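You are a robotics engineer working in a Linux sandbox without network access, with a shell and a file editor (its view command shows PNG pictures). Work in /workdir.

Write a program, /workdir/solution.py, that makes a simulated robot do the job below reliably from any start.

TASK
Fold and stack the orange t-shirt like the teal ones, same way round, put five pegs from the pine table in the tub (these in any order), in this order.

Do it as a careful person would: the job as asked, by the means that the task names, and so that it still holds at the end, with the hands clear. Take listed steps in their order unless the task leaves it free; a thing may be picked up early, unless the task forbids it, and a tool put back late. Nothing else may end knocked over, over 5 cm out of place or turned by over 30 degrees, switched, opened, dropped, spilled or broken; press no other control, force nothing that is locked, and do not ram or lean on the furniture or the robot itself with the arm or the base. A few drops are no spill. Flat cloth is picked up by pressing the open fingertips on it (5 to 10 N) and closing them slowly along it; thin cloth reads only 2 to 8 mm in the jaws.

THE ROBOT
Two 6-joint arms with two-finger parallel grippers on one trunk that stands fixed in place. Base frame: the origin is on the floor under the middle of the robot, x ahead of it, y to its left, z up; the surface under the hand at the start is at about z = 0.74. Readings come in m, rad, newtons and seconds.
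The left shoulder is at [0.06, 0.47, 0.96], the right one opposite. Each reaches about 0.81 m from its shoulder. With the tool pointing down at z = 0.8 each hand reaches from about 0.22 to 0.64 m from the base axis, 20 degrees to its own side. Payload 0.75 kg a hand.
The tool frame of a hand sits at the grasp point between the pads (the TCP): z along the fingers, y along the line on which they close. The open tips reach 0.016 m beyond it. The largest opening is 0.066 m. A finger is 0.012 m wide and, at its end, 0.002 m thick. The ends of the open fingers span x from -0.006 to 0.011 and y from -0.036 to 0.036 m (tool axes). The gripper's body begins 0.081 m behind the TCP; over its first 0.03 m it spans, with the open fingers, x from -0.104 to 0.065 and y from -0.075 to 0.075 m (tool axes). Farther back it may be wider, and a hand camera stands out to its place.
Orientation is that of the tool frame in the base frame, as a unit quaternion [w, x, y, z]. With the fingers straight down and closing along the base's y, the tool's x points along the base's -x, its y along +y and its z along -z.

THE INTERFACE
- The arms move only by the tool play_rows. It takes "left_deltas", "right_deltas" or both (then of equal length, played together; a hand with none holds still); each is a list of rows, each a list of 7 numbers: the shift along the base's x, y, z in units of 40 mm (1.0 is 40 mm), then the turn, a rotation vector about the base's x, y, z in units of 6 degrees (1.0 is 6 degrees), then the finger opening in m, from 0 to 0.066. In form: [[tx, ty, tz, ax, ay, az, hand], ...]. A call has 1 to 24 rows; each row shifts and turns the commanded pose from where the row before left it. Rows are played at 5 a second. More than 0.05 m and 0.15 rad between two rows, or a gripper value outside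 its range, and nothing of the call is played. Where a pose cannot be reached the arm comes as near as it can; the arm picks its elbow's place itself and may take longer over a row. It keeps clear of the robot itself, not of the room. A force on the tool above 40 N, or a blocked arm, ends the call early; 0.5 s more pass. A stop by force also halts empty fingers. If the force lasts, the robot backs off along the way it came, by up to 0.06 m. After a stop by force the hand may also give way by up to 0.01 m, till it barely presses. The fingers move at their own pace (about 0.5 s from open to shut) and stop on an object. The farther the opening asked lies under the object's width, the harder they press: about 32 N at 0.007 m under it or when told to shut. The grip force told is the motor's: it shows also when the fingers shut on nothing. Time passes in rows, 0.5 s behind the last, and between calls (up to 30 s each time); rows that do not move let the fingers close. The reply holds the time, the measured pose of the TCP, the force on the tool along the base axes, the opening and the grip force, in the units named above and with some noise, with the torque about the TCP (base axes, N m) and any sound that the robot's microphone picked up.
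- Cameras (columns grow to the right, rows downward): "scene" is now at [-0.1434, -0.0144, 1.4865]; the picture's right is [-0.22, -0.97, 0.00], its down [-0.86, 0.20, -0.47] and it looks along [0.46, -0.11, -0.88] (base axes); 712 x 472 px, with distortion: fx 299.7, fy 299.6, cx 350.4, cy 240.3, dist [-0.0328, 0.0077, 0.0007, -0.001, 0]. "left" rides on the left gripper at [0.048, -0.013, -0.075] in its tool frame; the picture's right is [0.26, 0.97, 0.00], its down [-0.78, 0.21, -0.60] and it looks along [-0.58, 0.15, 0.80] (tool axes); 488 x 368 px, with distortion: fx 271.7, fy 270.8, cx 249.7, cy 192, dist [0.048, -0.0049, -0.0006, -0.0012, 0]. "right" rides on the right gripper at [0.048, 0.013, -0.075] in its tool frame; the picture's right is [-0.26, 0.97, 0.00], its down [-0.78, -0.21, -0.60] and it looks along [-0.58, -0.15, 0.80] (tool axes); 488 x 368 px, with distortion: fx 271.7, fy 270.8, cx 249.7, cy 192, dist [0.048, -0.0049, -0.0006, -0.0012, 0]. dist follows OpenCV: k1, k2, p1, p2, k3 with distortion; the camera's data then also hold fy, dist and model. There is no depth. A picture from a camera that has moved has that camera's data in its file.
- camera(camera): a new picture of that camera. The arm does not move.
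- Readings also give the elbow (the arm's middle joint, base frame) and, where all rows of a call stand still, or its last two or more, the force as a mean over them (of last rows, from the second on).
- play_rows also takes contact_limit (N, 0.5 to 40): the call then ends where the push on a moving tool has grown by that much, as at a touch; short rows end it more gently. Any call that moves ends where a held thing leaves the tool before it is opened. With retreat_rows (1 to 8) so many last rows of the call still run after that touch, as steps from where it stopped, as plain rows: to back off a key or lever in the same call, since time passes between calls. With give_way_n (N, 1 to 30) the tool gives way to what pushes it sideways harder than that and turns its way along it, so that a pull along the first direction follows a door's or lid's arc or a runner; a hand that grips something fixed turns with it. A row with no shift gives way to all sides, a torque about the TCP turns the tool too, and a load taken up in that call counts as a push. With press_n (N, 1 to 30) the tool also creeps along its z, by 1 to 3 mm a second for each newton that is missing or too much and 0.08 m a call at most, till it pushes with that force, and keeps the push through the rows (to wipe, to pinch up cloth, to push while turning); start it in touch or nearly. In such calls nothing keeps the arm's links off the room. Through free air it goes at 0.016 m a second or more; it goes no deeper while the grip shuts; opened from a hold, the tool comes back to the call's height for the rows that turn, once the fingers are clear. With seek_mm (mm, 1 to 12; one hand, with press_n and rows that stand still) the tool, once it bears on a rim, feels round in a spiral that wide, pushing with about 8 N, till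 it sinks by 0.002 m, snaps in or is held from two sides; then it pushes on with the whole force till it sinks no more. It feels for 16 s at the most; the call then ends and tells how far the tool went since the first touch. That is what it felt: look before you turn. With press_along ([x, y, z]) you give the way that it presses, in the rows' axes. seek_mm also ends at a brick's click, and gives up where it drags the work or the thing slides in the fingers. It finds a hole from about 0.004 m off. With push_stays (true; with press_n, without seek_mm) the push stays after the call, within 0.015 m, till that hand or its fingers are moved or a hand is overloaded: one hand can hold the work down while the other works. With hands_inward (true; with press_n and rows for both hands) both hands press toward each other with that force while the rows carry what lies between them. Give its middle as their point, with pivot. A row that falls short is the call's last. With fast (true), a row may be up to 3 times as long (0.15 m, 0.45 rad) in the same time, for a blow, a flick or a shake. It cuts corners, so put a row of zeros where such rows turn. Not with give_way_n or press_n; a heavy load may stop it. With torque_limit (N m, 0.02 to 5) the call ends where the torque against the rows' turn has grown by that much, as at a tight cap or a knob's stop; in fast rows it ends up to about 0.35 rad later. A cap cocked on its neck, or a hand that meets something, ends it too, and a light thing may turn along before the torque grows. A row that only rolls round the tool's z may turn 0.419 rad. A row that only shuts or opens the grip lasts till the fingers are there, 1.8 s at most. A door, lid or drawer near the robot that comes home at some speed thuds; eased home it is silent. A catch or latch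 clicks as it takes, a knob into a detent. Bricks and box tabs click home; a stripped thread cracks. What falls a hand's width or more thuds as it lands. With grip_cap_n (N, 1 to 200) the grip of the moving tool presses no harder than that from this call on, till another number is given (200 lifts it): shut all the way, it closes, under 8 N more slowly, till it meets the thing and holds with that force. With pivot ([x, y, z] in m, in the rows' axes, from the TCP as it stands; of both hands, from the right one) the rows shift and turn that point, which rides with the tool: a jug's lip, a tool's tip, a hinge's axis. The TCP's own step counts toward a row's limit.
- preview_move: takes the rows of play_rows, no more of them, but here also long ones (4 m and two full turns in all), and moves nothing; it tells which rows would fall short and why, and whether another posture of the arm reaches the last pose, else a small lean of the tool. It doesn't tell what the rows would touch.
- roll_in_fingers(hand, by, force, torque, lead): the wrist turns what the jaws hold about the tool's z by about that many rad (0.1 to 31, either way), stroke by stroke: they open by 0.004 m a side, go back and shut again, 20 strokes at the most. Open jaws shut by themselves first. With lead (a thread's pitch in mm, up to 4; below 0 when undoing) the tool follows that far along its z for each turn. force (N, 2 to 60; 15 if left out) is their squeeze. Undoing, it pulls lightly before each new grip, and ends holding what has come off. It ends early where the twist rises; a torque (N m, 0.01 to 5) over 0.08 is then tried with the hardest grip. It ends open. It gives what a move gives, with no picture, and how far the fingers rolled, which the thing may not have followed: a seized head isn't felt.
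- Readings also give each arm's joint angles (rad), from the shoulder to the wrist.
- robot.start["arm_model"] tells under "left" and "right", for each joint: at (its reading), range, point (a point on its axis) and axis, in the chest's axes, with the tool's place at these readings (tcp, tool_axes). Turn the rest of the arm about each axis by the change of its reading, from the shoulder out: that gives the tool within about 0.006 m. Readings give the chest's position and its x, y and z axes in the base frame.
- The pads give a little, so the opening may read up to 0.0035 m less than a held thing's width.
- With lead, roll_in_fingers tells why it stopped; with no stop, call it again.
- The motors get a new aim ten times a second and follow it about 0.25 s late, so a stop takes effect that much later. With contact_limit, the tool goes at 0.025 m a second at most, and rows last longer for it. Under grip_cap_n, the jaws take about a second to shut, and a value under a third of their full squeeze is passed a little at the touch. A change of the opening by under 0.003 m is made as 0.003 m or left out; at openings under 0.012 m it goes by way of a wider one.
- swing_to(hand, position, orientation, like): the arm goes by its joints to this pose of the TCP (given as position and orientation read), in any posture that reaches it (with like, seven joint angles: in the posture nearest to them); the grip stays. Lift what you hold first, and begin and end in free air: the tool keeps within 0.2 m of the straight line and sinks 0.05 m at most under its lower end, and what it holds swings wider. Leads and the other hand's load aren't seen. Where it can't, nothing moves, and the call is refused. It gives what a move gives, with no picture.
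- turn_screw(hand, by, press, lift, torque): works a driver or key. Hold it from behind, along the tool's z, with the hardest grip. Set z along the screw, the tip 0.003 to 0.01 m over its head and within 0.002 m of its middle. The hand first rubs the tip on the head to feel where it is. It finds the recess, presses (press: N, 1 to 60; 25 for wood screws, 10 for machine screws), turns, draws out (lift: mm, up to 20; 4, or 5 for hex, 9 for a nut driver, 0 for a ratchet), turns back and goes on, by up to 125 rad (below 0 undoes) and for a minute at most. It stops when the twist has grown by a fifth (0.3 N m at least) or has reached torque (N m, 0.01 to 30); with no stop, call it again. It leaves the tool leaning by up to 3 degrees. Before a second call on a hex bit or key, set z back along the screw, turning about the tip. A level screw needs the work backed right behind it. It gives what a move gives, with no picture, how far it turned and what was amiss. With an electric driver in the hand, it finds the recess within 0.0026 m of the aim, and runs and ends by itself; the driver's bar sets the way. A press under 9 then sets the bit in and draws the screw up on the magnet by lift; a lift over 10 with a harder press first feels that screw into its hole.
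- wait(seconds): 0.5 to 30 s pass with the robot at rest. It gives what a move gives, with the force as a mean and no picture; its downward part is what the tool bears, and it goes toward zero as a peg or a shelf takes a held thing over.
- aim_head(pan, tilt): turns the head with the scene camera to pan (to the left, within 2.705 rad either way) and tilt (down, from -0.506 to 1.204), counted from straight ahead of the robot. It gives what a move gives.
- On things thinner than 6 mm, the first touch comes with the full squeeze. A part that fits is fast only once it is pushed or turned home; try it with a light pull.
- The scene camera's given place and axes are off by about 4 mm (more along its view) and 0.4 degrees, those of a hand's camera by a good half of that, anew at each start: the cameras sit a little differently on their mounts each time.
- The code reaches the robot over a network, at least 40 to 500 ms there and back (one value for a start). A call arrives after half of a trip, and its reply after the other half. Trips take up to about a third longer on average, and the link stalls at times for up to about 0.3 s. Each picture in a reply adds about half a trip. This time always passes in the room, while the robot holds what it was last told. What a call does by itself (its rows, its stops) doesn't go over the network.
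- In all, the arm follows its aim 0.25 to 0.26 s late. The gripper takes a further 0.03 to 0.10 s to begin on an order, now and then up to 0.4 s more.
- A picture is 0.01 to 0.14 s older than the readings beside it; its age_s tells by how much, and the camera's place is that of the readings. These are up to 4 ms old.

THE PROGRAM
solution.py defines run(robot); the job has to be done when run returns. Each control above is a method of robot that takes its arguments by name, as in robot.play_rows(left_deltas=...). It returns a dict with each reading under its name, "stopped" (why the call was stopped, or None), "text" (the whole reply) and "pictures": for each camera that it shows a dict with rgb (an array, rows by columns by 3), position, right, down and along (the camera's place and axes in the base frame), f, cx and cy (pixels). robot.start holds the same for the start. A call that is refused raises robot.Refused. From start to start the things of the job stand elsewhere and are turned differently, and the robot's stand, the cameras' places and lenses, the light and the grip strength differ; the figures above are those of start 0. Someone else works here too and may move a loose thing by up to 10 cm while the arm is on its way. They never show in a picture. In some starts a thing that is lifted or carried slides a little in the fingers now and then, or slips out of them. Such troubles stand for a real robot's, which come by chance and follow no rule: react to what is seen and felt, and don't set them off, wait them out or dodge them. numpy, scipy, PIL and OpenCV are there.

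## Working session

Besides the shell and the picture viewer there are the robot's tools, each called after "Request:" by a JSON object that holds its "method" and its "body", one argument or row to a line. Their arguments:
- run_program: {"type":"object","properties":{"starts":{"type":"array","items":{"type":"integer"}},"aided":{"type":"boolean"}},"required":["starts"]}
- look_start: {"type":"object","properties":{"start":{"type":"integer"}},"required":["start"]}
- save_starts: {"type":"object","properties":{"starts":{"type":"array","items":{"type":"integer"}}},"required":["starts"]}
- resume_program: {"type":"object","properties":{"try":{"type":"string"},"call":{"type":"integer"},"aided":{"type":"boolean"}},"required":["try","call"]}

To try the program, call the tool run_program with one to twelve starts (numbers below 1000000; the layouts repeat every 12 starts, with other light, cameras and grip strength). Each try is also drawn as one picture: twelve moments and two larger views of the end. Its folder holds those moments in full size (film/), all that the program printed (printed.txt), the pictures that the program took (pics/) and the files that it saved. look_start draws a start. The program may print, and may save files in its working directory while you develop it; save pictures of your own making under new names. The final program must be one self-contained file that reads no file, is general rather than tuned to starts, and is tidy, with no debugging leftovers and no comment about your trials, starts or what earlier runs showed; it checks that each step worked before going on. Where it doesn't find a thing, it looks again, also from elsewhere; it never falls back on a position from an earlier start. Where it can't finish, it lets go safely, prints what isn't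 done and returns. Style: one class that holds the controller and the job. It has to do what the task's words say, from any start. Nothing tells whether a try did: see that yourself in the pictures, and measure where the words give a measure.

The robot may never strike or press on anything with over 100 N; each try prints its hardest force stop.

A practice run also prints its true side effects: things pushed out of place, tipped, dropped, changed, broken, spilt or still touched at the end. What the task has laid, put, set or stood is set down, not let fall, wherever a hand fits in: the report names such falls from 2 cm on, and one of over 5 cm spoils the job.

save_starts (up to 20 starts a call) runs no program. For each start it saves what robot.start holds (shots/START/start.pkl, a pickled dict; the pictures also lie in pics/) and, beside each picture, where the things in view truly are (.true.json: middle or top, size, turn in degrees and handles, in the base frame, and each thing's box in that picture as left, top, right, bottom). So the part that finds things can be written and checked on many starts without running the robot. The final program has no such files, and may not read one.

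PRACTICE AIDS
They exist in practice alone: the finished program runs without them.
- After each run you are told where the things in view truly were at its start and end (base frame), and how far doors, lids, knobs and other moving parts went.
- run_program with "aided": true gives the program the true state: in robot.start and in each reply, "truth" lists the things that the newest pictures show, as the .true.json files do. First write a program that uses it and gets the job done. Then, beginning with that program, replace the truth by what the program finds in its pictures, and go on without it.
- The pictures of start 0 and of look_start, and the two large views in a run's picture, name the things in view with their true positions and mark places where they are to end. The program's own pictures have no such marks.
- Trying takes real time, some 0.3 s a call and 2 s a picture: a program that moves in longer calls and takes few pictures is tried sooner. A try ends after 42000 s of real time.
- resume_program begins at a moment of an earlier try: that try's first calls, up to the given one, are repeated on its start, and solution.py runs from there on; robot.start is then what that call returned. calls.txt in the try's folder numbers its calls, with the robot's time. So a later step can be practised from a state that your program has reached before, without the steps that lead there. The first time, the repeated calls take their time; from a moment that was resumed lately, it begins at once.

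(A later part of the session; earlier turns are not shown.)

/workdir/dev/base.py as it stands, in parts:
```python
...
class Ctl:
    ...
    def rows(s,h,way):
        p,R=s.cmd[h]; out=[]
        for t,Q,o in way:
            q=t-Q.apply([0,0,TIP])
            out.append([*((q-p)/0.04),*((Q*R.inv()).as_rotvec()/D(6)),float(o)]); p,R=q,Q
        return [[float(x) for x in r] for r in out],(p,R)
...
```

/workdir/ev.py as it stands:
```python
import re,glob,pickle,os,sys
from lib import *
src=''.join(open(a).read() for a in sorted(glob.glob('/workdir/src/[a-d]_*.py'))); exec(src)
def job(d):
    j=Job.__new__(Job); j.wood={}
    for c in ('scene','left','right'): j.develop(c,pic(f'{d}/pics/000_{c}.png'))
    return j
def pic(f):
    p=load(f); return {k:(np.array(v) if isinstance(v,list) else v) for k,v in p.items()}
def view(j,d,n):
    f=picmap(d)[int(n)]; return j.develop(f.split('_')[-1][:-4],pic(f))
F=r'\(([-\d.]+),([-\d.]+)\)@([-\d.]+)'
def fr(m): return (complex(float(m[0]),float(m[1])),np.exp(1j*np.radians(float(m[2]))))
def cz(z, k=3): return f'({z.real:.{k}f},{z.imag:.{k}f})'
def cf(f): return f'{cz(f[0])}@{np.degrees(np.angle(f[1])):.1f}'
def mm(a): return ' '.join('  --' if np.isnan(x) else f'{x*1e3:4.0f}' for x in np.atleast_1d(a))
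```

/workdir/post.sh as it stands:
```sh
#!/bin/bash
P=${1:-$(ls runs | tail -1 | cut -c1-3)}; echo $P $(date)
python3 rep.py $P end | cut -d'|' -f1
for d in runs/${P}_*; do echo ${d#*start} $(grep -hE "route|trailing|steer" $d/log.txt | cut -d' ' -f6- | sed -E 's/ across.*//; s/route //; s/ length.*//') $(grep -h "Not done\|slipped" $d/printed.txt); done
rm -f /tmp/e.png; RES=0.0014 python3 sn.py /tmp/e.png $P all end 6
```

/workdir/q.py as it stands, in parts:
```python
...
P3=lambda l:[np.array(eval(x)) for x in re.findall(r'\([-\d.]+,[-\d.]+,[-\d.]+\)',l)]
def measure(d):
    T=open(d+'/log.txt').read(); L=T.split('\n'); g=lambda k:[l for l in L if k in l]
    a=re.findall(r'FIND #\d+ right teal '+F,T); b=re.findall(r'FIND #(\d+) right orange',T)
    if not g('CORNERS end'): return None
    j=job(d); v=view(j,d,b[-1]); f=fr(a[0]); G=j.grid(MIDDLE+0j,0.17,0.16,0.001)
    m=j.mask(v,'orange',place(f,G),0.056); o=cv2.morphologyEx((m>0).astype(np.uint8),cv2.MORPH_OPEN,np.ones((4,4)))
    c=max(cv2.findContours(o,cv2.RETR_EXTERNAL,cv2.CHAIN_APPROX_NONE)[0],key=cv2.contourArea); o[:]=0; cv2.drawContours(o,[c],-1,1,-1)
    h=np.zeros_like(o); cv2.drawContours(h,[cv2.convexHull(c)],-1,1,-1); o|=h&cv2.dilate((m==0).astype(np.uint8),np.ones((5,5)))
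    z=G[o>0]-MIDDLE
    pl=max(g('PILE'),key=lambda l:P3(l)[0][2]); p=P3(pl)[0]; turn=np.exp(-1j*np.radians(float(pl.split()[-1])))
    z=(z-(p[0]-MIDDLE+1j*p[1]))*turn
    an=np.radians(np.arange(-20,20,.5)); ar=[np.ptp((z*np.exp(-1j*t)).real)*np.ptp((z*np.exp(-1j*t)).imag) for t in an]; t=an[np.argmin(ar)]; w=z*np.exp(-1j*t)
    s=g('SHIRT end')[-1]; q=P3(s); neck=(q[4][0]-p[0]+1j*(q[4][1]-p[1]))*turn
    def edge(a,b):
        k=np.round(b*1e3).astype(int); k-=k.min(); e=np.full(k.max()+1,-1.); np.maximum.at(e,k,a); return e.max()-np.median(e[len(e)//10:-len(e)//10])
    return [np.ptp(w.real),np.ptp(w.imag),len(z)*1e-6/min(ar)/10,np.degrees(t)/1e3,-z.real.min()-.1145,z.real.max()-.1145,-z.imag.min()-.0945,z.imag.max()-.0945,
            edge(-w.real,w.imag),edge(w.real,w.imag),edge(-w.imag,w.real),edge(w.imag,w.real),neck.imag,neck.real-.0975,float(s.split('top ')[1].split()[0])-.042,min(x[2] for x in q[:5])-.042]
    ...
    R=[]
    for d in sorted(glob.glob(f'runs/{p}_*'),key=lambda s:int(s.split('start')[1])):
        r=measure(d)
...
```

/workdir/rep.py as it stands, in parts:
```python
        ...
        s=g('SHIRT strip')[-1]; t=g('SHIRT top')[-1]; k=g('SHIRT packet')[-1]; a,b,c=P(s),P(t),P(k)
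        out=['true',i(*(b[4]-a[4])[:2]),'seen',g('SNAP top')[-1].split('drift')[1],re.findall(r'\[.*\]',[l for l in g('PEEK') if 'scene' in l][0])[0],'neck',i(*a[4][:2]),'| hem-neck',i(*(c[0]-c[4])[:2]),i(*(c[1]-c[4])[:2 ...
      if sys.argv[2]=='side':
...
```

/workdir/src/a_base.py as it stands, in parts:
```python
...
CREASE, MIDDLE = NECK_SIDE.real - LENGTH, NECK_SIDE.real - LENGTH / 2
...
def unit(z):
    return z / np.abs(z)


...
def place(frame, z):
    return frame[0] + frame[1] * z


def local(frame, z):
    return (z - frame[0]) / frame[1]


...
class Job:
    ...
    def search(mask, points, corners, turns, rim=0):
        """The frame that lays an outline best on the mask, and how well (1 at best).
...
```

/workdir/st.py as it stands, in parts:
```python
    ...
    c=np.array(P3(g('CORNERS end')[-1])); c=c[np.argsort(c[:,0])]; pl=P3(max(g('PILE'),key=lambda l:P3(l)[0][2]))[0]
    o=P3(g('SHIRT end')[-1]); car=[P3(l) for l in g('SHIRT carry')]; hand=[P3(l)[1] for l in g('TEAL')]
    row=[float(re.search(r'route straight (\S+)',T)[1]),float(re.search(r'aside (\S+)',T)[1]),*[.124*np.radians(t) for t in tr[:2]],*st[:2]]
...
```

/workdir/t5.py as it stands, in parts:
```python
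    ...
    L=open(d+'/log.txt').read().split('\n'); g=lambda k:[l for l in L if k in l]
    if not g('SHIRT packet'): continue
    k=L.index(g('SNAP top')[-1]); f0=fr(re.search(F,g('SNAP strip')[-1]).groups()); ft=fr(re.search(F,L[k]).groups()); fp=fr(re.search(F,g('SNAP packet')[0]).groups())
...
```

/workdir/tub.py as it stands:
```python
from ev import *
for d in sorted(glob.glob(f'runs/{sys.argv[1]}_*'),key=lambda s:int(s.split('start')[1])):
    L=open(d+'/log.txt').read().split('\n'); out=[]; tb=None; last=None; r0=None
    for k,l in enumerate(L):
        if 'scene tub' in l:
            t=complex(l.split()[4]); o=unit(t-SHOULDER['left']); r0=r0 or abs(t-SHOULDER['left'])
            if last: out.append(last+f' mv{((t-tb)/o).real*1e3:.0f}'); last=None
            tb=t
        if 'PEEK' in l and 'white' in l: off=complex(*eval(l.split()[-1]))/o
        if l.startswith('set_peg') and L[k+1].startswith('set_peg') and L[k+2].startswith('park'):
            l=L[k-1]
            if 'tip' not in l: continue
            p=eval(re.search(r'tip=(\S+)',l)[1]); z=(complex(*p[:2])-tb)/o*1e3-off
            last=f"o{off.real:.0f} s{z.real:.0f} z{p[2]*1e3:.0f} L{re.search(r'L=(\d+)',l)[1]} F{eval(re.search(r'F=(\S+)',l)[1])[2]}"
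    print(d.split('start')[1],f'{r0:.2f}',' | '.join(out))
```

Request:
{"method": "run_program", "body": {
  "starts": [72,73,74,75,76,77,78,79,80,81,82,83],
  "aided": true
}}

```text
start 72: the program ran to its end; ended at 279 s after 200 calls; force stops 0; side effects: peg was let fall 3 cm into its place; picture: runs/030_start72/film.png
truly, at the start (base frame, m): orange t-shirt middle [0.441, -0.265, 0.742], its own corners (two of the hem, then the upper outer ends) [[0.228, -0.454, 0.742], [0.193, -0.123, 0.742], [0.529, -0.001, 0.743], [0.582, -0.504, 0.743]], the middle of its top edge [0.643, -0.243, 0.742], 100% lying open; peg middle [0.304, 0.161, 0.748], turned 112.0 degrees; peg tub top [0.739, 0.26, 0.744], turned 75.0 degrees; peg middle [0.327, -0.06, 0.748], turned -169.0 degrees; peg middle [0.59, 0.117, 0.748], turned -60.0 degrees; peg middle [0.236, 0.002, 0.748], turned 89.0 degrees; peg middle [0.469, 0.12, 0.748], turned -23.0 degrees
truly, at the end (base frame, m): orange t-shirt middle [0.345, -0.608, 0.793], its own corners (two of the hem, then the upper outer ends) [[0.418, -0.504, 0.765], [0.427, -0.682, 0.788], [0.369, -0.588, 0.786], [0.394, -0.646, 0.794]], the middle of its top edge [0.463, -0.615, 0.783], 29% lying open; peg middle [0.778, 0.257, 0.752], turned 71.0 degrees; peg tub top [0.733, 0.262, 0.744], turned 75.0 degrees; peg middle [0.74, 0.26, 0.752], turned 68.0 degrees; peg middle [0.717, 0.274, 0.752], turned -103.0 degrees; peg middle [0.762, 0.261, 0.752], turned 66.0 degrees; peg middle [0.734, 0.267, 0.768], turned -93.0 degrees; folded teal t-shirt middle [0.356, -0.616, 0.771], turned -90.0 degrees; folded teal t-shirt middle [0.355, -0.613, 0.75], turned -93.0 degrees

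start 73: the program ran to its end; ended at 323 s after 220 calls; force stops 0; side effects: none; picture: runs/030_start73/film.png
truly, at the start (base frame, m): orange t-shirt middle [0.441, -0.264, 0.742], its own corners (two of the hem, then the upper outer ends) [[0.228, -0.454, 0.742], [0.193, -0.123, 0.742], [0.529, -0.001, 0.743], [0.582, -0.503, 0.743]], the middle of its top edge [0.643, -0.243, 0.742], 100% lying open; peg middle [0.417, 0.182, 0.748], turned -141.0 degrees; peg tub top [0.699, 0.211, 0.744], turned -175.0 degrees; peg middle [0.51, 0.152, 0.748], turned 153.0 degrees; peg middle [0.346, -0.03, 0.748], turned -105.0 degrees; peg middle [0.472, 0.042, 0.748], turned -131.0 degrees; peg middle [0.368, 0.058, 0.748], turned -47.0 degrees; tub middle [0.699, 0.211, 0.762], turned -175.0 degrees
truly, at the end (base frame, m): orange t-shirt middle [0.362, -0.64, 0.797], its own corners (two of the hem, then the upper outer ends) [[0.424, -0.539, 0.774], [0.446, -0.694, 0.789], [0.364, -0.634, 0.787], [0.41, -0.657, 0.794]], the middle of its top edge [0.462, -0.601, 0.783], 27% lying open; peg middle [0.761, 0.206, 0.752], turned 107.0 degrees; peg tub top [0.73, 0.188, 0.744], turned -176.0 degrees; peg middle [0.74, 0.202, 0.752], turned -67.0 degrees; peg middle [0.721, 0.199, 0.752], turned 107.0 degrees; peg middle [0.739, 0.19, 0.768], turned -93.0 degrees; peg middle [0.697, 0.18, 0.752], turned -78.0 degrees; folded teal t-shirt middle [0.36, -0.651, 0.771], turned -80.0 degrees; folded teal t-shirt middle [0.36, -0.642, 0.75], turned -83.0 degrees

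start 74: the program ran to its end; ended at 384 s after 229 calls; force stops 0; side effects: none; picture: runs/030_start74/film.png
truly, at the start (base frame, m): orange t-shirt middle [0.473, -0.122, 0.742], its own corners (two of the hem, then the upper outer ends) [[0.259, -0.31, 0.742], [0.226, 0.021, 0.742], [0.562, 0.141, 0.743], [0.612, -0.361, 0.743]], the middle of its top edge [0.675, -0.102, 0.742], 100% lying open; peg middle [0.372, 0.347, 0.748], turned 4.0 degrees; peg tub top [0.597, 0.313, 0.744], turned -99.0 degrees; peg middle [0.732, 0.304, 0.748], turned -12.0 degrees; peg middle [0.358, 0.184, 0.748], turned -87.0 degrees; peg middle [0.265, 0.137, 0.748], turned -62.0 degrees; peg middle [0.496, 0.165, 0.748], turned -126.0 degrees; tub middle [0.597, 0.313, 0.762], turned -99.0 degrees
truly, at the end (base frame, m): orange t-shirt middle [0.362, -0.502, 0.8], its own corners (two of the hem, then the upper outer ends) [[0.439, -0.454, 0.787], [0.419, -0.587, 0.789], [0.374, -0.517, 0.794], [0.346, -0.532, 0.819]], the middle of its top edge [0.473, -0.458, 0.783], 24% lying open; peg middle [0.622, 0.309, 0.752], turned -99.0 degrees; peg tub top [0.595, 0.316, 0.744], turned -100.0 degrees; peg middle [0.59, 0.318, 0.752], turned -103.0 degrees; peg middle [0.573, 0.324, 0.752], turned -93.0 degrees; peg middle [0.616, 0.316, 0.768], turned -111.0 degrees; peg middle [0.589, 0.329, 0.77], turned -101.0 degrees; folded teal t-shirt middle [0.373, -0.502, 0.771], turned -86.0 degrees; folded teal t-shirt middle [0.374, -0.497, 0.75], turned -89.0 degrees

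start 75: the program ran to its end; ended at 329 s after 214 calls; force stops 0; side effects: none; picture: runs/030_start75/film.png
truly, at the start (base frame, m): orange t-shirt middle [0.506, -0.167, 0.742], its own corners (two of the hem, then the upper outer ends) [[0.296, -0.361, 0.742], [0.256, -0.03, 0.742], [0.59, 0.097, 0.743], [0.65, -0.404, 0.743]], the middle of its top edge [0.707, -0.143, 0.742], 100% lying open; peg middle [0.361, 0.118, 0.748], turned 0.0 degrees; peg tub top [0.693, 0.413, 0.744], turned 105.0 degrees; peg middle [0.285, 0.066, 0.748], turned -93.0 degrees; peg middle [0.308, 0.221, 0.748], turned 75.0 degrees; peg middle [0.645, 0.145, 0.748], turned -155.0 degrees; peg middle [0.531, 0.215, 0.748], turned -158.0 degrees; tub middle [0.693, 0.413, 0.762], turned 105.0 degrees
truly, at the end (base frame, m): orange t-shirt middle [0.475, -0.551, 0.797], its own corners (two of the hem, then the upper outer ends) [[0.568, -0.565, 0.788], [0.493, -0.641, 0.779], [0.503, -0.539, 0.794], [0.535, -0.547, 0.798]], the middle of its top edge [0.589, -0.569, 0.787], 26% lying open; peg middle [0.721, 0.426, 0.752], turned 107.0 degrees; peg tub top [0.693, 0.413, 0.744], turned 105.0 degrees; peg middle [0.703, 0.421, 0.752], turned -79.0 degrees; peg middle [0.684, 0.421, 0.752], turned -74.0 degrees; peg middle [0.713, 0.43, 0.768], turned 110.0 degrees; peg middle [0.693, 0.422, 0.768], turned 108.0 degrees; folded teal t-shirt middle [0.492, -0.535, 0.771], turned -99.0 degrees; folded teal t-shirt middle [0.49, -0.536, 0.75], turned -102.0 degrees

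start 76: the program ran to its end; ended at 306 s after 214 calls; force stops 0; side effects: none; picture: runs/030_start76/film.png
truly, at the start (base frame, m): orange t-shirt middle [0.441, -0.064, 0.742], its own corners (two of the hem, then the upper outer ends) [[0.228, -0.254, 0.742], [0.193, 0.077, 0.742], [0.529, 0.199, 0.743], [0.582, -0.303, 0.743]], the middle of its top edge [0.643, -0.043, 0.742], 100% lying open; peg middle [0.445, 0.352, 0.748], turned -130.0 degrees; peg tub top [0.696, 0.247, 0.744], turned -69.0 degrees; peg middle [0.225, 0.296, 0.748], turned -3.0 degrees; peg middle [0.305, 0.368, 0.748], turned 87.0 degrees; peg middle [0.444, 0.209, 0.748], turned 23.0 degrees; peg middle [0.63, 0.395, 0.748], turned 106.0 degrees
truly, at the end (base frame, m): orange t-shirt middle [0.318, -0.397, 0.795], its own corners (two of the hem, then the upper outer ends) [[0.412, -0.363, 0.785], [0.403, -0.482, 0.788], [0.355, -0.354, 0.8], [0.357, -0.464, 0.796]], the middle of its top edge [0.433, -0.417, 0.783], 28% lying open; peg middle [0.76, 0.232, 0.752], turned -89.0 degrees; peg tub top [0.731, 0.228, 0.744], turned -72.0 degrees; peg middle [0.719, 0.234, 0.752], turned 109.0 degrees; peg middle [0.735, 0.244, 0.759], turned -67.0 degrees; peg middle [0.726, 0.214, 0.767], turned 102.0 degrees; folded teal t-shirt middle [0.336, -0.394, 0.771], turned -93.0 degrees; folded teal t-shirt middle [0.334, -0.393, 0.75], turned -95.0 degrees

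start 77: the program ran to its end; ended at 312 s after 215 calls; force stops 1, the hardest at 40 N; side effects: none; picture: runs/030_start77/film.png
truly, at the start (base frame, m): orange t-shirt middle [0.43, -0.168, 0.742], its own corners (two of the hem, then the upper outer ends) [[0.209, -0.348, 0.742], [0.189, -0.016, 0.742], [0.529, 0.091, 0.743], [0.56, -0.412, 0.743]], the middle of its top edge [0.632, -0.155, 0.742], 100% lying open; peg middle [0.568, 0.142, 0.748], turned 24.0 degrees; peg tub top [0.572, 0.384, 0.744], turned 38.0 degrees; peg middle [0.341, 0.242, 0.748], turned -97.0 degrees; peg middle [0.289, 0.104, 0.748], turned -61.0 degrees; peg middle [0.696, 0.165, 0.748], turned 57.0 degrees; peg middle [0.255, 0.244, 0.748], turned 159.0 degrees; tub middle [0.572, 0.384, 0.762], turned 38.0 degrees
truly, at the end (base frame, m): orange t-shirt middle [0.357, -0.521, 0.796], its own corners (two of the hem, then the upper outer ends) [[0.426, -0.419, 0.772], [0.429, -0.586, 0.787], [0.429, -0.498, 0.789], [0.422, -0.558, 0.796]], the middle of its top edge [0.47, -0.537, 0.783], 29% lying open; peg middle [0.592, 0.351, 0.752], turned -132.0 degrees; peg tub top [0.572, 0.384, 0.744], turned 38.0 degrees; peg middle [0.565, 0.381, 0.752], turned 38.0 degrees; peg middle [0.556, 0.398, 0.752], turned 38.0 degrees; peg middle [0.578, 0.367, 0.752], turned 46.0 degrees; peg middle [0.565, 0.384, 0.77], turned 41.0 degrees; folded teal t-shirt middle [0.368, -0.522, 0.771], turned -94.0 degrees; folded teal t-shirt middle [0.367, -0.523, 0.75], turned -96.0 degrees; tub middle [0.572, 0.384, 0.762], turned 38.0 degrees

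start 78: the program ran to its end; ended at 320 s after 201 calls; force stops 0; side effects: peg was let fall 2 cm into its place; picture: runs/030_start78/film.png
truly, at the start (base frame, m): orange t-shirt middle [0.47, -0.166, 0.742], its own corners (two of the hem, then the upper outer ends) [[0.266, -0.365, 0.742], [0.216, -0.036, 0.742], [0.545, 0.1, 0.742], [0.621, -0.399, 0.743]], the middle of its top edge [0.67, -0.136, 0.742], 100% lying open; peg middle [0.349, 0.16, 0.748], turned 10.0 degrees; peg tub top [0.754, 0.379, 0.744], turned -99.0 degrees; peg middle [0.421, 0.223, 0.748], turned 171.0 degrees; peg middle [0.351, 0.246, 0.748], turned -96.0 degrees; peg middle [0.622, 0.283, 0.748], turned 161.0 degrees; peg middle [0.461, 0.147, 0.748], turned -156.0 degrees; tub middle [0.754, 0.379, 0.762], turned -99.0 degrees
truly, at the end (base frame, m): orange t-shirt middle [0.325, -0.504, 0.795], its own corners (two of the hem, then the upper outer ends) [[0.41, -0.458, 0.788], [0.421, -0.582, 0.791], [0.363, -0.452, 0.803], [0.367, -0.551, 0.793]], the middle of its top edge [0.438, -0.505, 0.783], 28% lying open; peg middle [0.776, 0.369, 0.752], turned 84.0 degrees; peg tub top [0.747, 0.379, 0.744], turned -100.0 degrees; peg middle [0.752, 0.372, 0.752], turned 81.0 degrees; peg middle [0.732, 0.377, 0.752], turned -100.0 degrees; peg middle [0.765, 0.368, 0.768], turned -105.0 degrees; peg middle [0.743, 0.369, 0.768], turned -103.0 degrees; folded teal t-shirt middle [0.333, -0.502, 0.771], turned -89.0 degrees; folded teal t-shirt middle [0.331, -0.499, 0.75], turned -91.0 degrees

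start 79: the program ran to its end; ended at 305 s after 203 calls; force stops 1, the hardest at 42 N; side effects: peg was let fall 2 cm into its place; picture: runs/030_start79/film.png
truly, at the start (base frame, m): orange t-shirt middle [0.456, -0.265, 0.742], its own corners (two of the hem, then the upper outer ends) [[0.253, -0.466, 0.742], [0.201, -0.137, 0.742], [0.53, 0.002, 0.743], [0.609, -0.496, 0.743]], the middle of its top edge [0.656, -0.233, 0.742], 100% lying open; peg middle [0.279, -0.047, 0.748], turned 59.0 degrees; peg tub top [0.727, 0.302, 0.744], turned -100.0 degrees; peg middle [0.403, 0.048, 0.748], turned -93.0 degrees; peg middle [0.268, 0.188, 0.748], turned -10.0 degrees; peg middle [0.536, 0.032, 0.748], turned -4.0 degrees; peg middle [0.574, 0.121, 0.748], turned 94.0 degrees
truly, at the end (base frame, m): orange t-shirt middle [0.366, -0.638, 0.795], its own corners (two of the hem, then the upper outer ends) [[0.459, -0.557, 0.771], [0.436, -0.704, 0.787], [0.419, -0.583, 0.799], [0.419, -0.689, 0.793]], the middle of its top edge [0.48, -0.648, 0.783], 27% lying open; peg middle [0.742, 0.297, 0.752], turned -112.0 degrees; peg tub top [0.715, 0.305, 0.744], turned -101.0 degrees; peg middle [0.726, 0.307, 0.752], turned -97.0 degrees; peg middle [0.697, 0.311, 0.752], turned 80.0 degrees; peg middle [0.726, 0.301, 0.768], turned 76.0 degrees; peg middle [0.705, 0.305, 0.768], turned -104.0 degrees; folded teal t-shirt middle [0.367, -0.648, 0.771], turned -97.0 degrees; folded teal t-shirt middle [0.366, -0.651, 0.75], turned -99.0 degrees
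truly, parts that move: top dark chest of drawers dark drawer slides from 0 (shut) to 313 (open) mm: 0 at the start, 0 to 0 on the way, 0 at the end

start 80: the program ran to its end; ended at 331 s after 208 calls; force stops 0; side effects: none; picture: runs/030_start80/film.png
truly, at the start (base frame, m): orange t-shirt middle [0.441, -0.264, 0.742], its own corners (two of the hem, then the upper outer ends) [[0.228, -0.454, 0.742], [0.193, -0.123, 0.742], [0.529, -0.001, 0.743], [0.582, -0.503, 0.743]], the middle of its top edge [0.643, -0.243, 0.742], 100% lying open; peg middle [0.479, 0.058, 0.748], turned 35.0 degrees; peg middle [0.379, 0.184, 0.748], turned -112.0 degrees; peg middle [0.361, 0.087, 0.748], turned -169.0 degrees; peg middle [0.577, 0.063, 0.748], turned 154.0 degrees; peg middle [0.347, 0.01, 0.748], turned 170.0 degrees
truly, at the end (base frame, m): orange t-shirt middle [0.344, -0.629, 0.794], its own corners (two of the hem, then the upper outer ends) [[0.346, -0.486, 0.742], [0.441, -0.656, 0.796], [0.39, -0.571, 0.787], [0.404, -0.663, 0.799]], the middle of its top edge [0.461, -0.604, 0.783], 30% lying open; peg middle [0.72, 0.302, 0.752], turned -77.0 degrees; peg tub top [0.696, 0.292, 0.744], turned 106.0 degrees; peg middle [0.681, 0.295, 0.752], turned 107.0 degrees; peg middle [0.712, 0.311, 0.768], turned -71.0 degrees; peg middle [0.696, 0.291, 0.768], turned 105.0 degrees; folded teal t-shirt middle [0.36, -0.629, 0.771], turned -72.0 degrees; folded teal t-shirt middle [0.358, -0.623, 0.75], turned -74.0 degrees

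start 81: the program ran to its end; ended at 362 s after 210 calls; force stops 0; side effects: none; picture: runs/030_start81/film.png
truly, at the start (base frame, m): orange t-shirt middle [0.441, -0.065, 0.742], its own corners (two of the hem, then the upper outer ends) [[0.228, -0.254, 0.742], [0.193, 0.077, 0.742], [0.529, 0.199, 0.743], [0.582, -0.304, 0.743]], the middle of its top edge [0.643, -0.043, 0.742], 100% lying open; peg middle [0.477, 0.252, 0.748], turned -14.0 degrees; peg tub top [0.485, 0.381, 0.744], turned 180.0 degrees; peg middle [0.682, 0.378, 0.748], turned 17.0 degrees; peg middle [0.317, 0.33, 0.748], turned 176.0 degrees; peg middle [0.281, 0.264, 0.748], turned -143.0 degrees; peg middle [0.63, 0.251, 0.748], turned 26.0 degrees; tub middle [0.485, 0.381, 0.762], turned 180.0 degrees
truly, at the end (base frame, m): orange t-shirt middle [0.391, -0.44, 0.797], its own corners (two of the hem, then the upper outer ends) [[0.447, -0.392, 0.795], [0.467, -0.483, 0.786], [0.429, -0.387, 0.806], [0.456, -0.458, 0.802]], the middle of its top edge [0.501, -0.41, 0.79], 27% lying open; peg middle [0.528, 0.386, 0.752], turned 86.0 degrees; peg tub top [0.485, 0.381, 0.744], turned 180.0 degrees; peg middle [0.481, 0.392, 0.752], turned 94.0 degrees; peg middle [0.463, 0.391, 0.752], turned -91.0 degrees; peg middle [0.496, 0.395, 0.752], turned -84.0 degrees; peg middle [0.477, 0.39, 0.768], turned -89.0 degrees; folded teal t-shirt middle [0.408, -0.443, 0.771], turned -78.0 degrees; folded teal t-shirt middle [0.408, -0.434, 0.75], turned -81.0 degrees; tub middle [0.485, 0.381, 0.762], turned 180.0 degrees

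start 82: the program ran to its end; ended at 418 s after 247 calls; force stops 4, the hardest at 50 N; side effects: peg was let fall 4 cm into its place; picture: runs/030_start82/film.png
truly, at the start (base frame, m): orange t-shirt middle [0.488, -0.174, 0.742], its own corners (two of the hem, then the upper outer ends) [[0.275, -0.364, 0.742], [0.24, -0.033, 0.742], [0.576, 0.089, 0.743], [0.629, -0.413, 0.743]], the middle of its top edge [0.69, -0.153, 0.742], 100% lying open; peg middle [0.233, 0.299, 0.748], turned -171.0 degrees; peg tub top [0.745, 0.326, 0.744], turned 103.0 degrees; peg middle [0.57, 0.427, 0.748], turned 174.0 degrees; peg middle [0.42, 0.202, 0.748], turned -153.0 degrees; peg middle [0.536, 0.247, 0.748], turned -16.0 degrees; peg middle [0.606, 0.146, 0.748], turned -41.0 degrees
truly, at the end (base frame, m): orange t-shirt middle [0.363, -0.564, 0.795], its own corners (two of the hem, then the upper outer ends) [[0.446, -0.473, 0.793], [0.432, -0.615, 0.792], [0.408, -0.513, 0.797], [0.404, -0.614, 0.803]], the middle of its top edge [0.478, -0.555, 0.783], 28% lying open; peg middle [0.832, 0.326, 0.752], turned 109.0 degrees; peg tub top [0.803, 0.312, 0.744], turned 88.0 degrees; peg middle [0.819, 0.31, 0.752], turned 104.0 degrees; peg middle [0.762, 0.324, 0.752], turned 93.0 degrees; peg middle [0.778, 0.326, 0.752], turned -87.0 degrees; peg middle [0.797, 0.322, 0.759], turned -97.0 degrees; folded teal t-shirt middle [0.375, -0.563, 0.771], turned -87.0 degrees; folded teal t-shirt middle [0.375, -0.559, 0.75], turned -89.0 degrees
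truly, parts that move: top dark chest of drawers dark drawer slides from 0 (shut) to 313 (open) mm: 0 at the start, 0 to 0 on the way, 0 at the end

start 83: the program ran to its end; ended at 287 s after 214 calls; force stops 0; side effects: peg was let fall 2 cm into its place; picture: runs/030_start83/film.png
truly, at the start (base frame, m): orange t-shirt middle [0.491, -0.214, 0.742], its own corners (two of the hem, then the upper outer ends) [[0.278, -0.404, 0.742], [0.243, -0.073, 0.742], [0.579, 0.049, 0.743], [0.632, -0.453, 0.743]], the middle of its top edge [0.693, -0.193, 0.742], 100% lying open; peg middle [0.353, 0.138, 0.748], turned 177.0 degrees; peg tub top [0.72, 0.288, 0.744], turned -30.0 degrees; peg middle [0.286, 0.235, 0.748], turned -139.0 degrees; peg middle [0.578, 0.211, 0.748], turned -39.0 degrees; peg middle [0.542, 0.137, 0.748], turned 166.0 degrees; peg middle [0.299, 0.037, 0.748], turned 115.0 degrees
truly, at the end (base frame, m): orange t-shirt middle [0.408, -0.588, 0.796], its own corners (two of the hem, then the upper outer ends) [[0.487, -0.548, 0.787], [0.492, -0.641, 0.787], [0.458, -0.537, 0.802], [0.469, -0.598, 0.796]], the middle of its top edge [0.517, -0.56, 0.783], 28% lying open; peg tub top [0.716, 0.29, 0.744], turned -31.0 degrees; peg middle [0.723, 0.279, 0.752], turned -119.0 degrees; peg middle [0.69, 0.298, 0.752], turned -109.0 degrees; peg middle [0.736, 0.277, 0.768], turned 70.0 degrees; peg middle [0.708, 0.29, 0.752], turned -111.0 degrees; folded teal t-shirt middle [0.41, -0.588, 0.771], turned -76.0 degrees; folded teal t-shirt middle [0.409, -0.578, 0.75], turned -78.0 degrees
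```

```bash
cd /workdir && ./post.sh 030 | tail -12; python3 q.py 030; python3 hem.py 030; python3 tub.py 030; grep -h "stopped in" runs/030*/log.txt | cut -c1-130
```

```text
72 straight 0.20 trailing -2.6 steer 0.019 trailing -1.2 steer 0.005
73 straight 0.21 trailing -2.8 steer 0.019 trailing -1.1 steer 0.005
74 straight 0.19 trailing -17.2 steer -0.012 trailing -19.0 steer -0.006
75 straight 0.06 trailing -22.5 steer -0.024 trailing 0.0 steer 0.036
76 straight 0.20 trailing -8.3 steer 0.007 trailing -10.3 steer -0.007
77 straight 0.19 trailing -2.5 steer 0.019 trailing -2.8 steer -0.001
78 straight 0.22 trailing -10.5 steer 0.002 trailing -12.6 steer -0.007
79 straight 0.16 trailing -8.7 steer 0.006 trailing -10.7 steer -0.006
80 straight 0.22 trailing -10.9 steer 0.001 trailing -9.9 steer 0.003
81 straight 0.15 trailing -0.2 steer 0.024 trailing 10.9 steer 0.036
82 straight 0.19 trailing -9.7 steer 0.004 trailing -7.2 steer 0.008
83 straight 0.17 trailing -15.2 steer -0.008 trailing -14.7 steer 0.002
030 72  234  201   85   -4 |   13   -6   -4   18 |    4    9    2   17 |    1   10   49  -17 
030 73  218  189   91    9 |  -11    8  -15   24 |    2    6    3    2 |   32   11   40   -8 du: 0.027, line: (0.089, 0.094)
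030 74  234  192   82    7 |    5    6    7   -4 |    8   10   19    3 |   37    6   53    1 
030 75  231  175   89  -10 |   11    6   21  -13 |    6    9    4    1 |  -18    3   37   -3 du: 0.027, line: (0.089, 0.094)
030 76  233  192   91   -8 |   20  -12   14    4 |    3    8    2    5 |  -18    0   51    1 
030 77  239  204   85   -4 |   19   -7    6   11 |    6    9    4   13 |   -8    5   46  -10 du: 0.027, line: (0.089, 0.094)
030 78  228  201   87   -3 |   -3    5   13   -1 |    3    8    9    9 |   -5    7   40    1 
030 79  231  189   89   -0 |    9   -8   -2    2 |    3    6    4    7 |   14   15   46  -11 du: 0.027, line: (0.089, 0.094)
030 80  237  211   83   -2 |   11   -1   14   10 |    3   13    3   21 |   -8    6   46  -40 
030 81  230  186   90    2 |   15  -12   -9    5 |    2   10    6    1 |   12   -0   40    4 du: 0.027, line: (0.089, 0.094)
030 82  235  205   85   -1 |    3    4    1   15 |    2   10    6   14 |    3    7   38    1 
030 83  228  200   89   -2 |   -2    3   19   -6 |    2    6   12    3 |    1   14   37    1 du: 0.027, line: (0.089, 0.094)
        232  196   88   -2 |   10    1    6    5 |    3    9    4    6 |    1    6   43   -1
          5   10    3    5 |    9    7   11   10 |    2    2    5    7 |   17    4    5   12
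          L    W fill  rot | over: near far r l  | stick near far r l  | neck v,u top low
030 72   72  -68 |   72  -59  -18  -97  -97 |    6    9    2 |  107  -72   -5  -17    6 
030 73   53  -47 |   48  -73   -3  -82  -38 |    4   -0    1 |   70  -83   -1   -8    7 
030 74   54  -64 |   66  -60   18  -93  -83 |  -15  -27  -26 |   30  -95   20    5    7 
030 75   34  -53 |   29  -55   15  -78  -71 |  -21  -22  -24 |   11  -87   15    6   -3 
030 76   31  -57 |   31  -56   -1  -96 -107 |   13  -11   -9 |   49  -70   -1    3    6 
030 77  125  -64 |  107  -58  -18  -31  -94 |   40   42   42 |  107  -60   -8  -10    5 
030 78   62  -65 |   64  -52   -1  -89  -90 |    3  -22  -22 |   47  -77    1    6    9 
030 79  104  -62 |   98  -57    2  -79  -82 |   -8   13   13 |   88  -61   -0  -11    5 
030 80   70  -70 |   67  -65  -21  -99  -86 |   23   19   12 |  131  -63  -22  -40   14 
030 81   40  -41 |   26  -55   -5  -29  -53 |    2   -4   -6 |   34  -59    3   13    4 
030 82   75  -42 |   70  -50    5 -107  -82 |    1    4    5 |   88  -54    5   11   10 
030 83   45  -62 |   45  -60    3 -102  -87 |  -14  -16  -16 |   18  -74    0    5    5 
       strip A,B | packet A,B,neck, uA,uB | mid flip,across,late | end A,B,neck,zA,zB
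  58  -62   65  -58   -1  -91  -85    3   -2   -3   60  -71    0    4    6
  27   10   25    6   12   25   18   16   19   19   37   12   10   14    4
[ 0.7 -0.3  0.7 -0.2 -0.8 -0.  -0.2  0.7  0.8  0.8  1.   0.6 -0.8 -0.8
  0.6]
72 0.70 
73 0.69 
74 0.57 
75 0.66 
76 0.67 
77 0.52 
78 0.72 
79 0.68 
80 0.66 
81 0.44 
82 0.71 
83 0.70 
press     #189 t=279/1765 l tip=[0.73,0.148,0.021] lag=[0,0,8] L=50 F=[14,-7,-1] o=29.5 g=0 stopped in row 3 (left hand): the forc
take_peg  #157 t=242/1855 l tip=[0.272,-0.051,0.003] lag=[0,0,8] L=1 F=[6,-14,3] o=16.0 g=33 stopped in row 1 (left hand): the for
take_peg  #152 t=263/2018 l tip=[0.42,0.202,-0.001] lag=[0,0,8] L=0 F=[0,1,0] o=23.6 g=0 stopped in row 1 (left hand): the force o
set_peg   #205 t=346/2100 l tip=[0.758,0.283,0.06] lag=[0,0,8] L=39 F=[-30,8,2] o=16.3 g=33 stopped in row 2 (left hand): the forc
set_peg   #210 t=355/2112 l tip=[0.771,0.289,0.066] lag=[0,0,8] L=44 F=[-28,8,3] o=16.3 g=33 stopped in row 3 (left hand): the for
<genexpr> #220 t=372/2130 l tip=[0.778,0.312,0.114] lag=[0,0,8] L=46 F=[-13,3,6] o=62.2 g=0 stopped in row 2 (left hand): the forc
```

View /tmp/e.png

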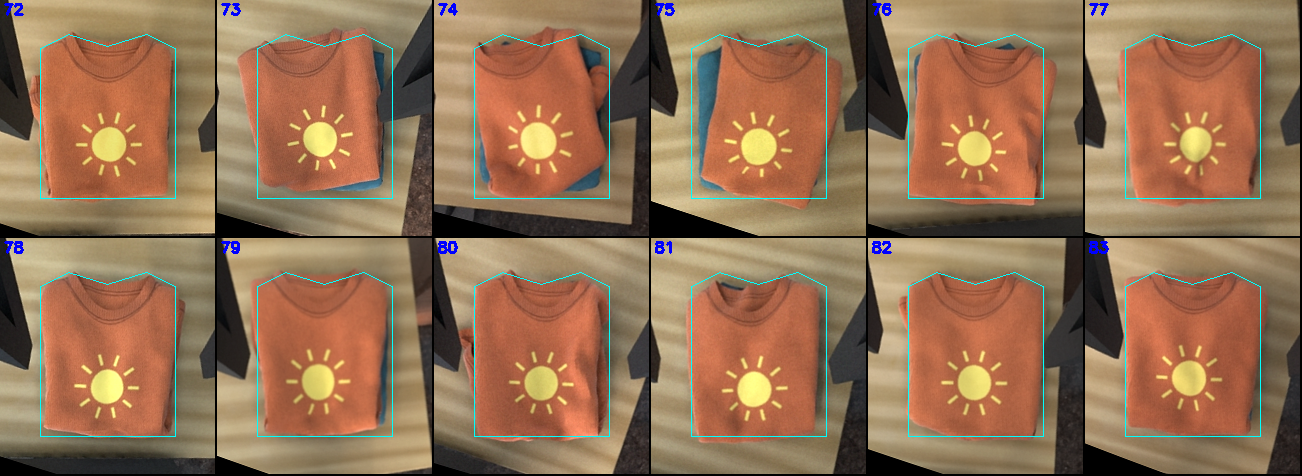

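```bash
cd /workdir && RES=0.0016 python3 sn.py /tmp/a.png 030 all strip,packet 8; python3 rep.py 030 side | cut -c1-250
```

```text
72 | z26/26 o12.4 si [-4,-9,0] hem -74,166 cuff 61,252 neck 449,-1 | z26/29 o12.2 si [-6,-10,-23] hem -68,69 cuff 37,-16 neck 452,3
73 | z24/23 o10.1 si [-0,-11,0] hem -74,166 cuff 52,252 neck 442,2 | z28/29 o11.8 si [3,-37,-20] hem -50,47 cuff 34,8 neck 445,-2
74 | z26/22 o12.5 si [-19,12,0] hem -73,168 cuff 28,252 neck 437,1 | z26/3 o12.2 si [-11,-10,-14] hem -59,65 cuff 31,21 neck 441,-3
75 | z16/28 o12.2 si [-18,-8,0] hem -49,165 cuff 22,248 neck 422,-5 | z24/29 o12.2 si [-7,-30,-13] hem -32,54 cuff -16,-19 neck 431,-14
76 | z27/16 o11.8 si [-13,-14,0] hem -23,168 cuff 77,259 neck 454,8 | z29/29 o11.8 si [-4,-8,0] hem -31,57 cuff 65,-42 neck 459,1
77 | z24/15 o12.5 si [6,-42,0] hem -117,164 cuff 42,256 neck 446,4 | z27/28 o12.2 si [4,-31,0] hem -127,61 cuff 41,-21 neck 448,9
78 | z23/28 o11.9 si [-2,-26,0] hem -55,167 cuff 69,254 neck 436,2 | z25/28 o12.3 si [-4,-15,-16] hem -63,66 cuff 53,-40 neck 439,6
79 | z26/26 o12.2 si [-8,-36,0] hem -96,164 cuff 77,252 neck 448,0 | z27/29 o12.2 si [-4,-27,-22] hem -106,59 cuff 44,-51 neck 452,-4
80 | z27/16 o11.8 si [6,-4,0] hem -75,170 cuff 46,255 neck 438,2 | z25/29 o11.5 si [-4,-1,-21] hem -67,80 cuff 56,-34 neck 443,15
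81 | z18/21 o12.2 si [3,-40,0] hem -49,167 cuff 50,256 neck 446,5 | z28/31 o12.2 si [7,-48,-26] hem -40,41 cuff 48,-28 neck 447,6
82 | z27/27 o12.1 si [-0,-4,0] hem -85,160 cuff 49,240 neck 427,-13 | z27/3 o11.7 si [1,-13,-14] hem -73,45 cuff 51,-47 neck 435,-12
83 | z25/21 o12.2 si [3,-25,0] hem -50,169 cuff 61,253 neck 429,-1 | z29/18 o12.2 si [4,-31,-14] hem -44,61 cuff 36,-22 neck 435,-2
```

View /tmp/a.png

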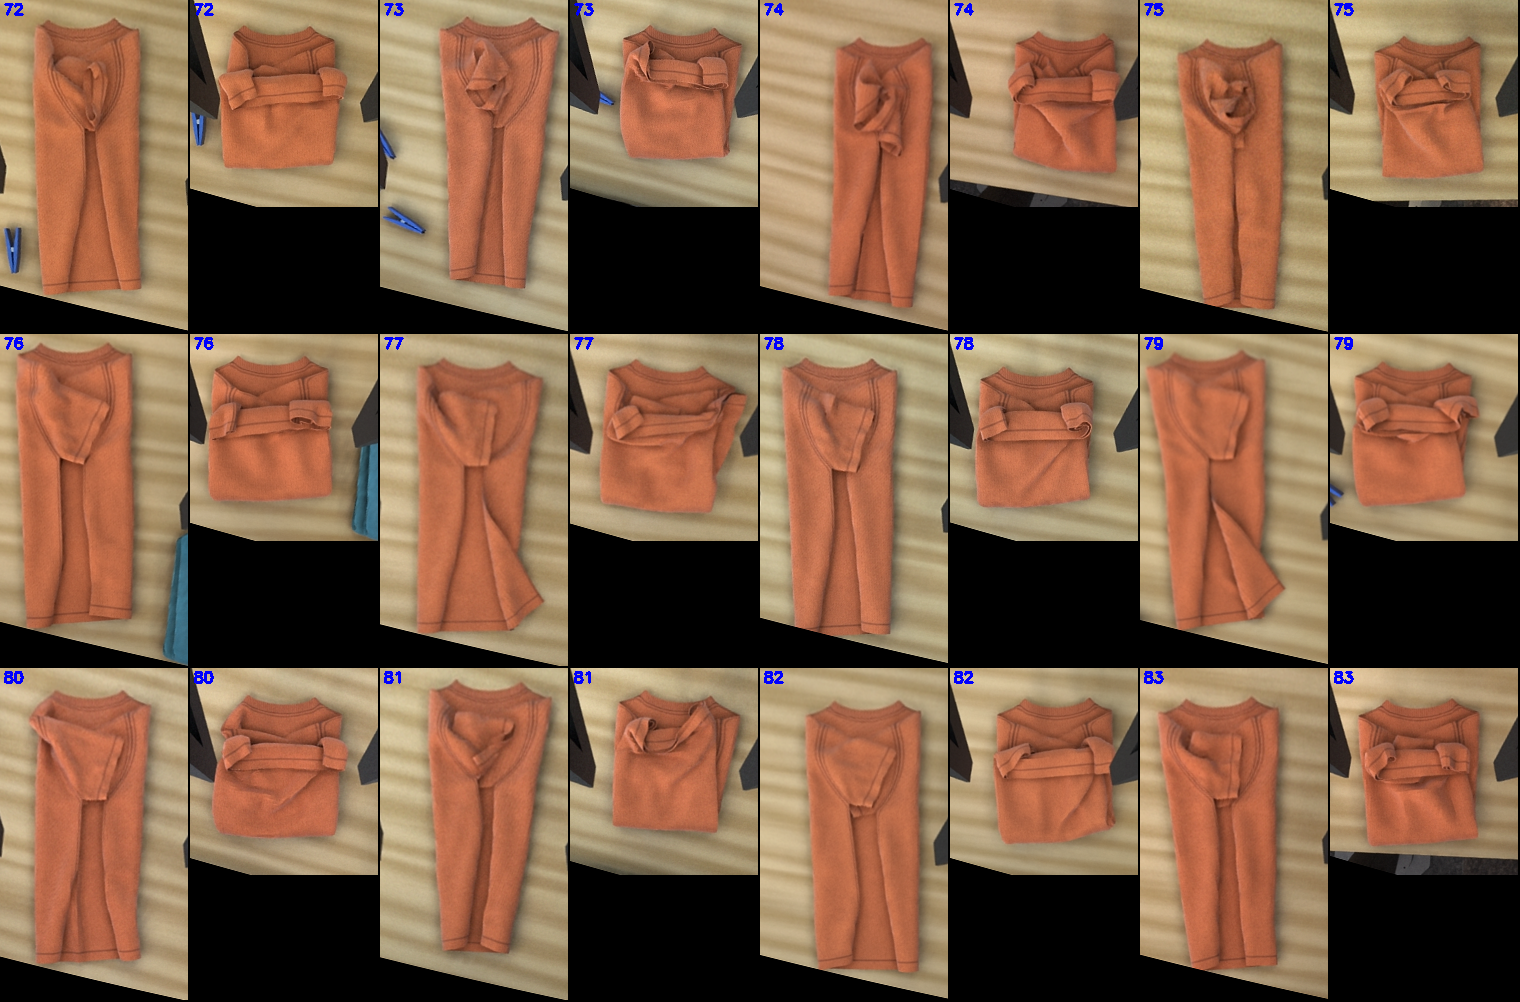

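```bash
cd /workdir && cat > lay.py <<'E'
from q import *
C=lambda p:p[0]+1j*p[1]; rows=[]
for p in sys.argv[1:]:
  for d in glob.glob(f'runs/{p}_*'):
    T=open(d+'/log.txt').read(); L=T.split('\n'); g=lambda k:[l for l in L if k in l]; n=int(d.split('start')[1])
    if not g('CORNERS end'): continue
    m=measure(d); ro=re.search(r'route straight (\S+)(?: across (\S+) total (\S+))?',T); pk=fr(re.findall(r'SNAP packet \d+ '+F,T)[-1]); pl=fr(re.findall(r'FIND #\d+ scene teal '+F,T)[0])
    sh=[]
    for l in [g('SHIRT packet')[-1]]+g('SHIRT carry')[:2]+[g('SHIRT carry')[-1],g('SHIRT end')[-1]]:
        q=P3(l); ff=(C(q[4]),unit(C(q[4])-C(q[5]))); s=-1 if 'packet' in l else 1; h=(local(ff,C(q[0]))+local(ff,C(q[1])))/2; sh+=[s*h.imag,h.real]
    c=np.array([C(x) for x in P3(g('CORNERS packet')[-1])]); c=c[np.argsort(c.real)][:2]; c=c[np.argsort(c.imag)]
    rows.append((n%12,p,f"{n%12:2d} {p}_{n} pk{np.degrees(np.angle(pk[1])):3.0f} pl{np.degrees(np.angle(pl[1])):3.0f} dy{(place(pk,MIDDLE)-place(pl,MIDDLE)).imag:.2f} {ro and ro.groups()} crease{(c[1]-c[0]).real*1e3:4.0f}| shear {mm(sh[::2])} | u {mm(sh[1::2])} | rot{mm(m[3])} neck{mm(m[12])} stick{mm(m[10:12])} W{mm(m[1])}".replace("'",'').replace(',','')))
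for r in sorted(rows): print(r[2])
E
python3 lay.py 027 028 030
```

```text
 0 027_48 pk  5 pl -2 dy0.45 (0.20 0.89 1.35) crease   3| shear   20   19   13   15   38 | u  -48  -29  -53  -58  -50 | rot  -6 neck -24 stick   3    8 W 207
 0 028_60 pk  8 pl -1 dy0.43 (0.20 0.88 1.35) crease -13| shear    4    0  -18  -21  -13 | u  -96  -13  -70  -71  -16 | rot  -4 neck   1 stick   1    5 W 193
 0 030_72 pk 10 pl -1 dy0.43 (0.20 0.89 1.35) crease   1| shear   14    6    9    2   19 | u  -97    9  -12  -20  -42 | rot  -4 neck   1 stick   2   17 W 201
 1 027_49 pk  9 pl  8 dy0.48 (0.21 0.91 1.36) crease  -1| shear   -8    1   -3   -5   10 | u  -80  -69  -81  -82  -21 | rot  -4 neck -13 stick   6    7 W 212
 1 028_61 pk 10 pl  8 dy0.48 (0.21 0.90 1.35) crease  -3| shear   -8    0   -6   -7   -9 | u  -82  -83 -110 -114   -7 | rot   0 neck   6 stick   4    4 W 206
 1 030_73 pk 11 pl  8 dy0.48 (0.21 0.92 1.36) crease -17| shear   -7    4   -0    1   -5 | u  -61  -29  -81  -85  -30 | rot   9 neck  32 stick   3    2 W 189
 2 027_50 pk -2 pl  2 dy0.32 (0.18 0.68 1.12) crease  -9| shear    6   17  -11  -13   -5 | u  -89  -15  -87  -86   -8 | rot   4 neck   4 stick   6    3 W 198
 2 028_62 pk  6 pl  2 dy0.33 (0.19 0.71 1.19) crease  -5| shear  -10  -11  -23  -23  -19 | u -103  -30  -63  -67  -13 | rot   8 neck  28 stick  15    3 W 224
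 2 030_74 pk  4 pl  2 dy0.33 (0.19 0.69 1.18) crease  17| shear   -4  -15  -27  -26  -42 | u  -88  -12  -68  -79  -64 | rot   7 neck  37 stick  19    3 W 192
 3 027_51 pk  9 pl-10 dy0.36 (0.06 0.79 1.16) crease  -8| shear    1  -12  -12  -13  -11 | u  -95  -35  -69  -65  -20 | rot  -7 neck -17 stick   4    5 W 193
 3 028_63 pk  6 pl-10 dy0.37 (0.06 0.79 1.17) crease -11| shear   -3   -7  -13  -17  -26 | u  -94  -33  -71  -68  -39 | rot  -8 neck -18 stick   3    5 W 188
 3 030_75 pk  1 pl-10 dy0.38 (0.06 0.77 1.15) crease   1| shear  -17  -21  -22  -24  -43 | u  -78  -72  -92  -88  -52 | rot -10 neck -18 stick   4    1 W 175
 4 027_52 pk  7 pl -3 dy0.23 (0.20 0.65 1.14) crease -13| shear    5    7    2    1   26 | u  -75  -26  -46  -48  -24 | rot  -4 neck  -7 stick   2   18 W 204
 4 028_64 pk  6 pl -3 dy0.23 (0.20 0.63 1.14) crease  -7| shear   -4   -7  -23  -21  -27 | u -102  -21    2   -5  -24 | rot   1 neck  30 stick   2    2 W 196
 4 030_76 pk  4 pl -3 dy0.23 (0.20 0.63 1.14) crease  -5| shear  -10   13  -11   -9   -9 | u -102   -7    4    5  -24 | rot  -8 neck -18 stick   2    5 W 192
 5 027_53 pk -1 pl -5 dy0.36 (0.18 0.77 1.24) crease   4| shear    3    8   -5  -12  -30 | u  -86   -5  -82  -86  -23 | rot   2 neck   8 stick   2    4 W 194
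 5 028_65 pk  0 pl -5 dy0.35 (0.19 0.76 1.24) crease -24| shear    3    4    1    3   15 | u  -87  -38  -57  -58  -25 | rot   5 neck  21 stick   3    6 W 201
 5 030_77 pk  2 pl -5 dy0.35 (0.19 0.76 1.24) crease   3| shear   35   40   42   42   28 | u  -63  -19  -68  -77  -47 | rot  -4 neck  -8 stick   4   13 W 204
 6 027_54 pk  6 pl  1 dy0.33 (0.22 0.74 1.23) crease  -3| shear    7   11   11    9   14 | u  -87   -6  -83  -84  -24 | rot   1 neck   8 stick   2   12 W 202
 6 028_66 pk  8 pl  0 dy0.34 (0.22 0.76 1.26) crease  -7| shear   -6    5   -0    1  -11 | u  -74  -44  -48  -52  -43 | rot   0 neck  20 stick   2    8 W 200
 6 030_78 pk  9 pl  0 dy0.32 (0.22 0.75 1.25) crease  -1| shear    7    3  -22  -22  -15 | u  -89    6  -40  -42  -22 | rot  -3 neck  -5 stick   9    9 W 201
 7 027_55 pk 11 pl -8 dy0.48 (0.17 0.95 1.40) crease  -7| shear    3    5  -20   -9    1 | u  -98   16  -80  -68  -14 | rot  -2 neck  11 stick   1    6 W 198
 7 028_67 pk 12 pl -8 dy0.47 (0.17 0.94 1.39) crease -17| shear    0    3    0   -3   12 | u  -91  -10  -33  -40  -32 | rot  -2 neck  12 stick   3    3 W 202
 7 030_79 pk 12 pl -8 dy0.48 (0.16 0.96 1.39) crease  -5| shear   22   -8   13   13   14 | u  -79   13  -49  -50  -34 | rot  -0 neck  14 stick   4    7 W 189
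 8 027_56 pk  6 pl 17 dy0.46 (0.22 0.82 1.27) crease  -5| shear    1   14   30   32   19 | u  -32  -11  -82  -81  -19 | rot  -2 neck  -5 stick   4   16 W 212
 8 028_68 pk  6 pl 17 dy0.47 (0.22 0.82 1.27) crease  -6| shear    2   -0   -5   -8   25 | u  -89   -8  -60  -62  -23 | rot  -8 neck -13 stick   7   21 W 212
 8 030_80 pk 13 pl 17 dy0.47 (0.22 0.86 1.31) crease  -1| shear   12   23   19   12   47 | u  -92  -44  -57  -99  -60 | rot  -2 neck  -8 stick   3   21 W 211
 9 027_57 pk  7 pl 10 dy0.27 (0.15 0.62 1.06) crease -17| shear   21   17   12    9    1 | u -113  -32  -43  -46   -5 | rot   2 neck   9 stick  10    3 W 211
 9 028_69 pk  7 pl 11 dy0.26 (0.15 0.61 1.06) crease -13| shear    6    2  -18  -23  -35 | u -107  -15  -46  -55  -25 | rot   1 neck  25 stick   5    2 W 198
 9 030_81 pk  9 pl 10 dy0.27 (0.15 0.64 1.07) crease   2| shear  -10    2   -4   -6  -15 | u  -42   -9   -6   -6  -49 | rot   2 neck  12 stick   6    1 W 186
10 027_58 pk  2 pl  2 dy0.39 (0.19 0.77 1.24) crease  -1| shear    3    3    1   -3   21 | u  -56   -5  -66  -68  -36 | rot   2 neck   9 stick   5    6 W 207
10 028_70 pk  8 pl  2 dy0.39 (0.19 0.81 1.27) crease -11| shear   13   18    4    1    2 | u -100  -38  -71  -76  -16 | rot   2 neck  16 stick  10    8 W 224
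10 030_82 pk  7 pl  2 dy0.38 (0.19 0.78 1.25) crease -16| shear   11    1    4    5   14 | u  -94   -3  -53  -53  -38 | rot  -1 neck   3 stick   6   14 W 205
11 027_59 pk  7 pl 13 dy0.44 (0.18 0.80 1.23) crease  -6| shear    7    5  -12  -13  -11 | u  -99   -5  -62  -62  -22 | rot  -2 neck   7 stick   3    8 W 199
11 028_71 pk  4 pl 13 dy0.43 (0.18 0.77 1.21) crease  -3| shear   -4  -16  -33  -36  -24 | u -103  -15  -61  -60  -18 | rot  -2 neck  21 stick   1    1 W 196
11 030_83 pk  6 pl 12 dy0.44 (0.17 0.79 1.23) crease  -6| shear   -6  -14  -16  -16  -27 | u  -95  -10  -72  -70  -35 | rot  -2 neck   1 stick  12    3 W 200
```

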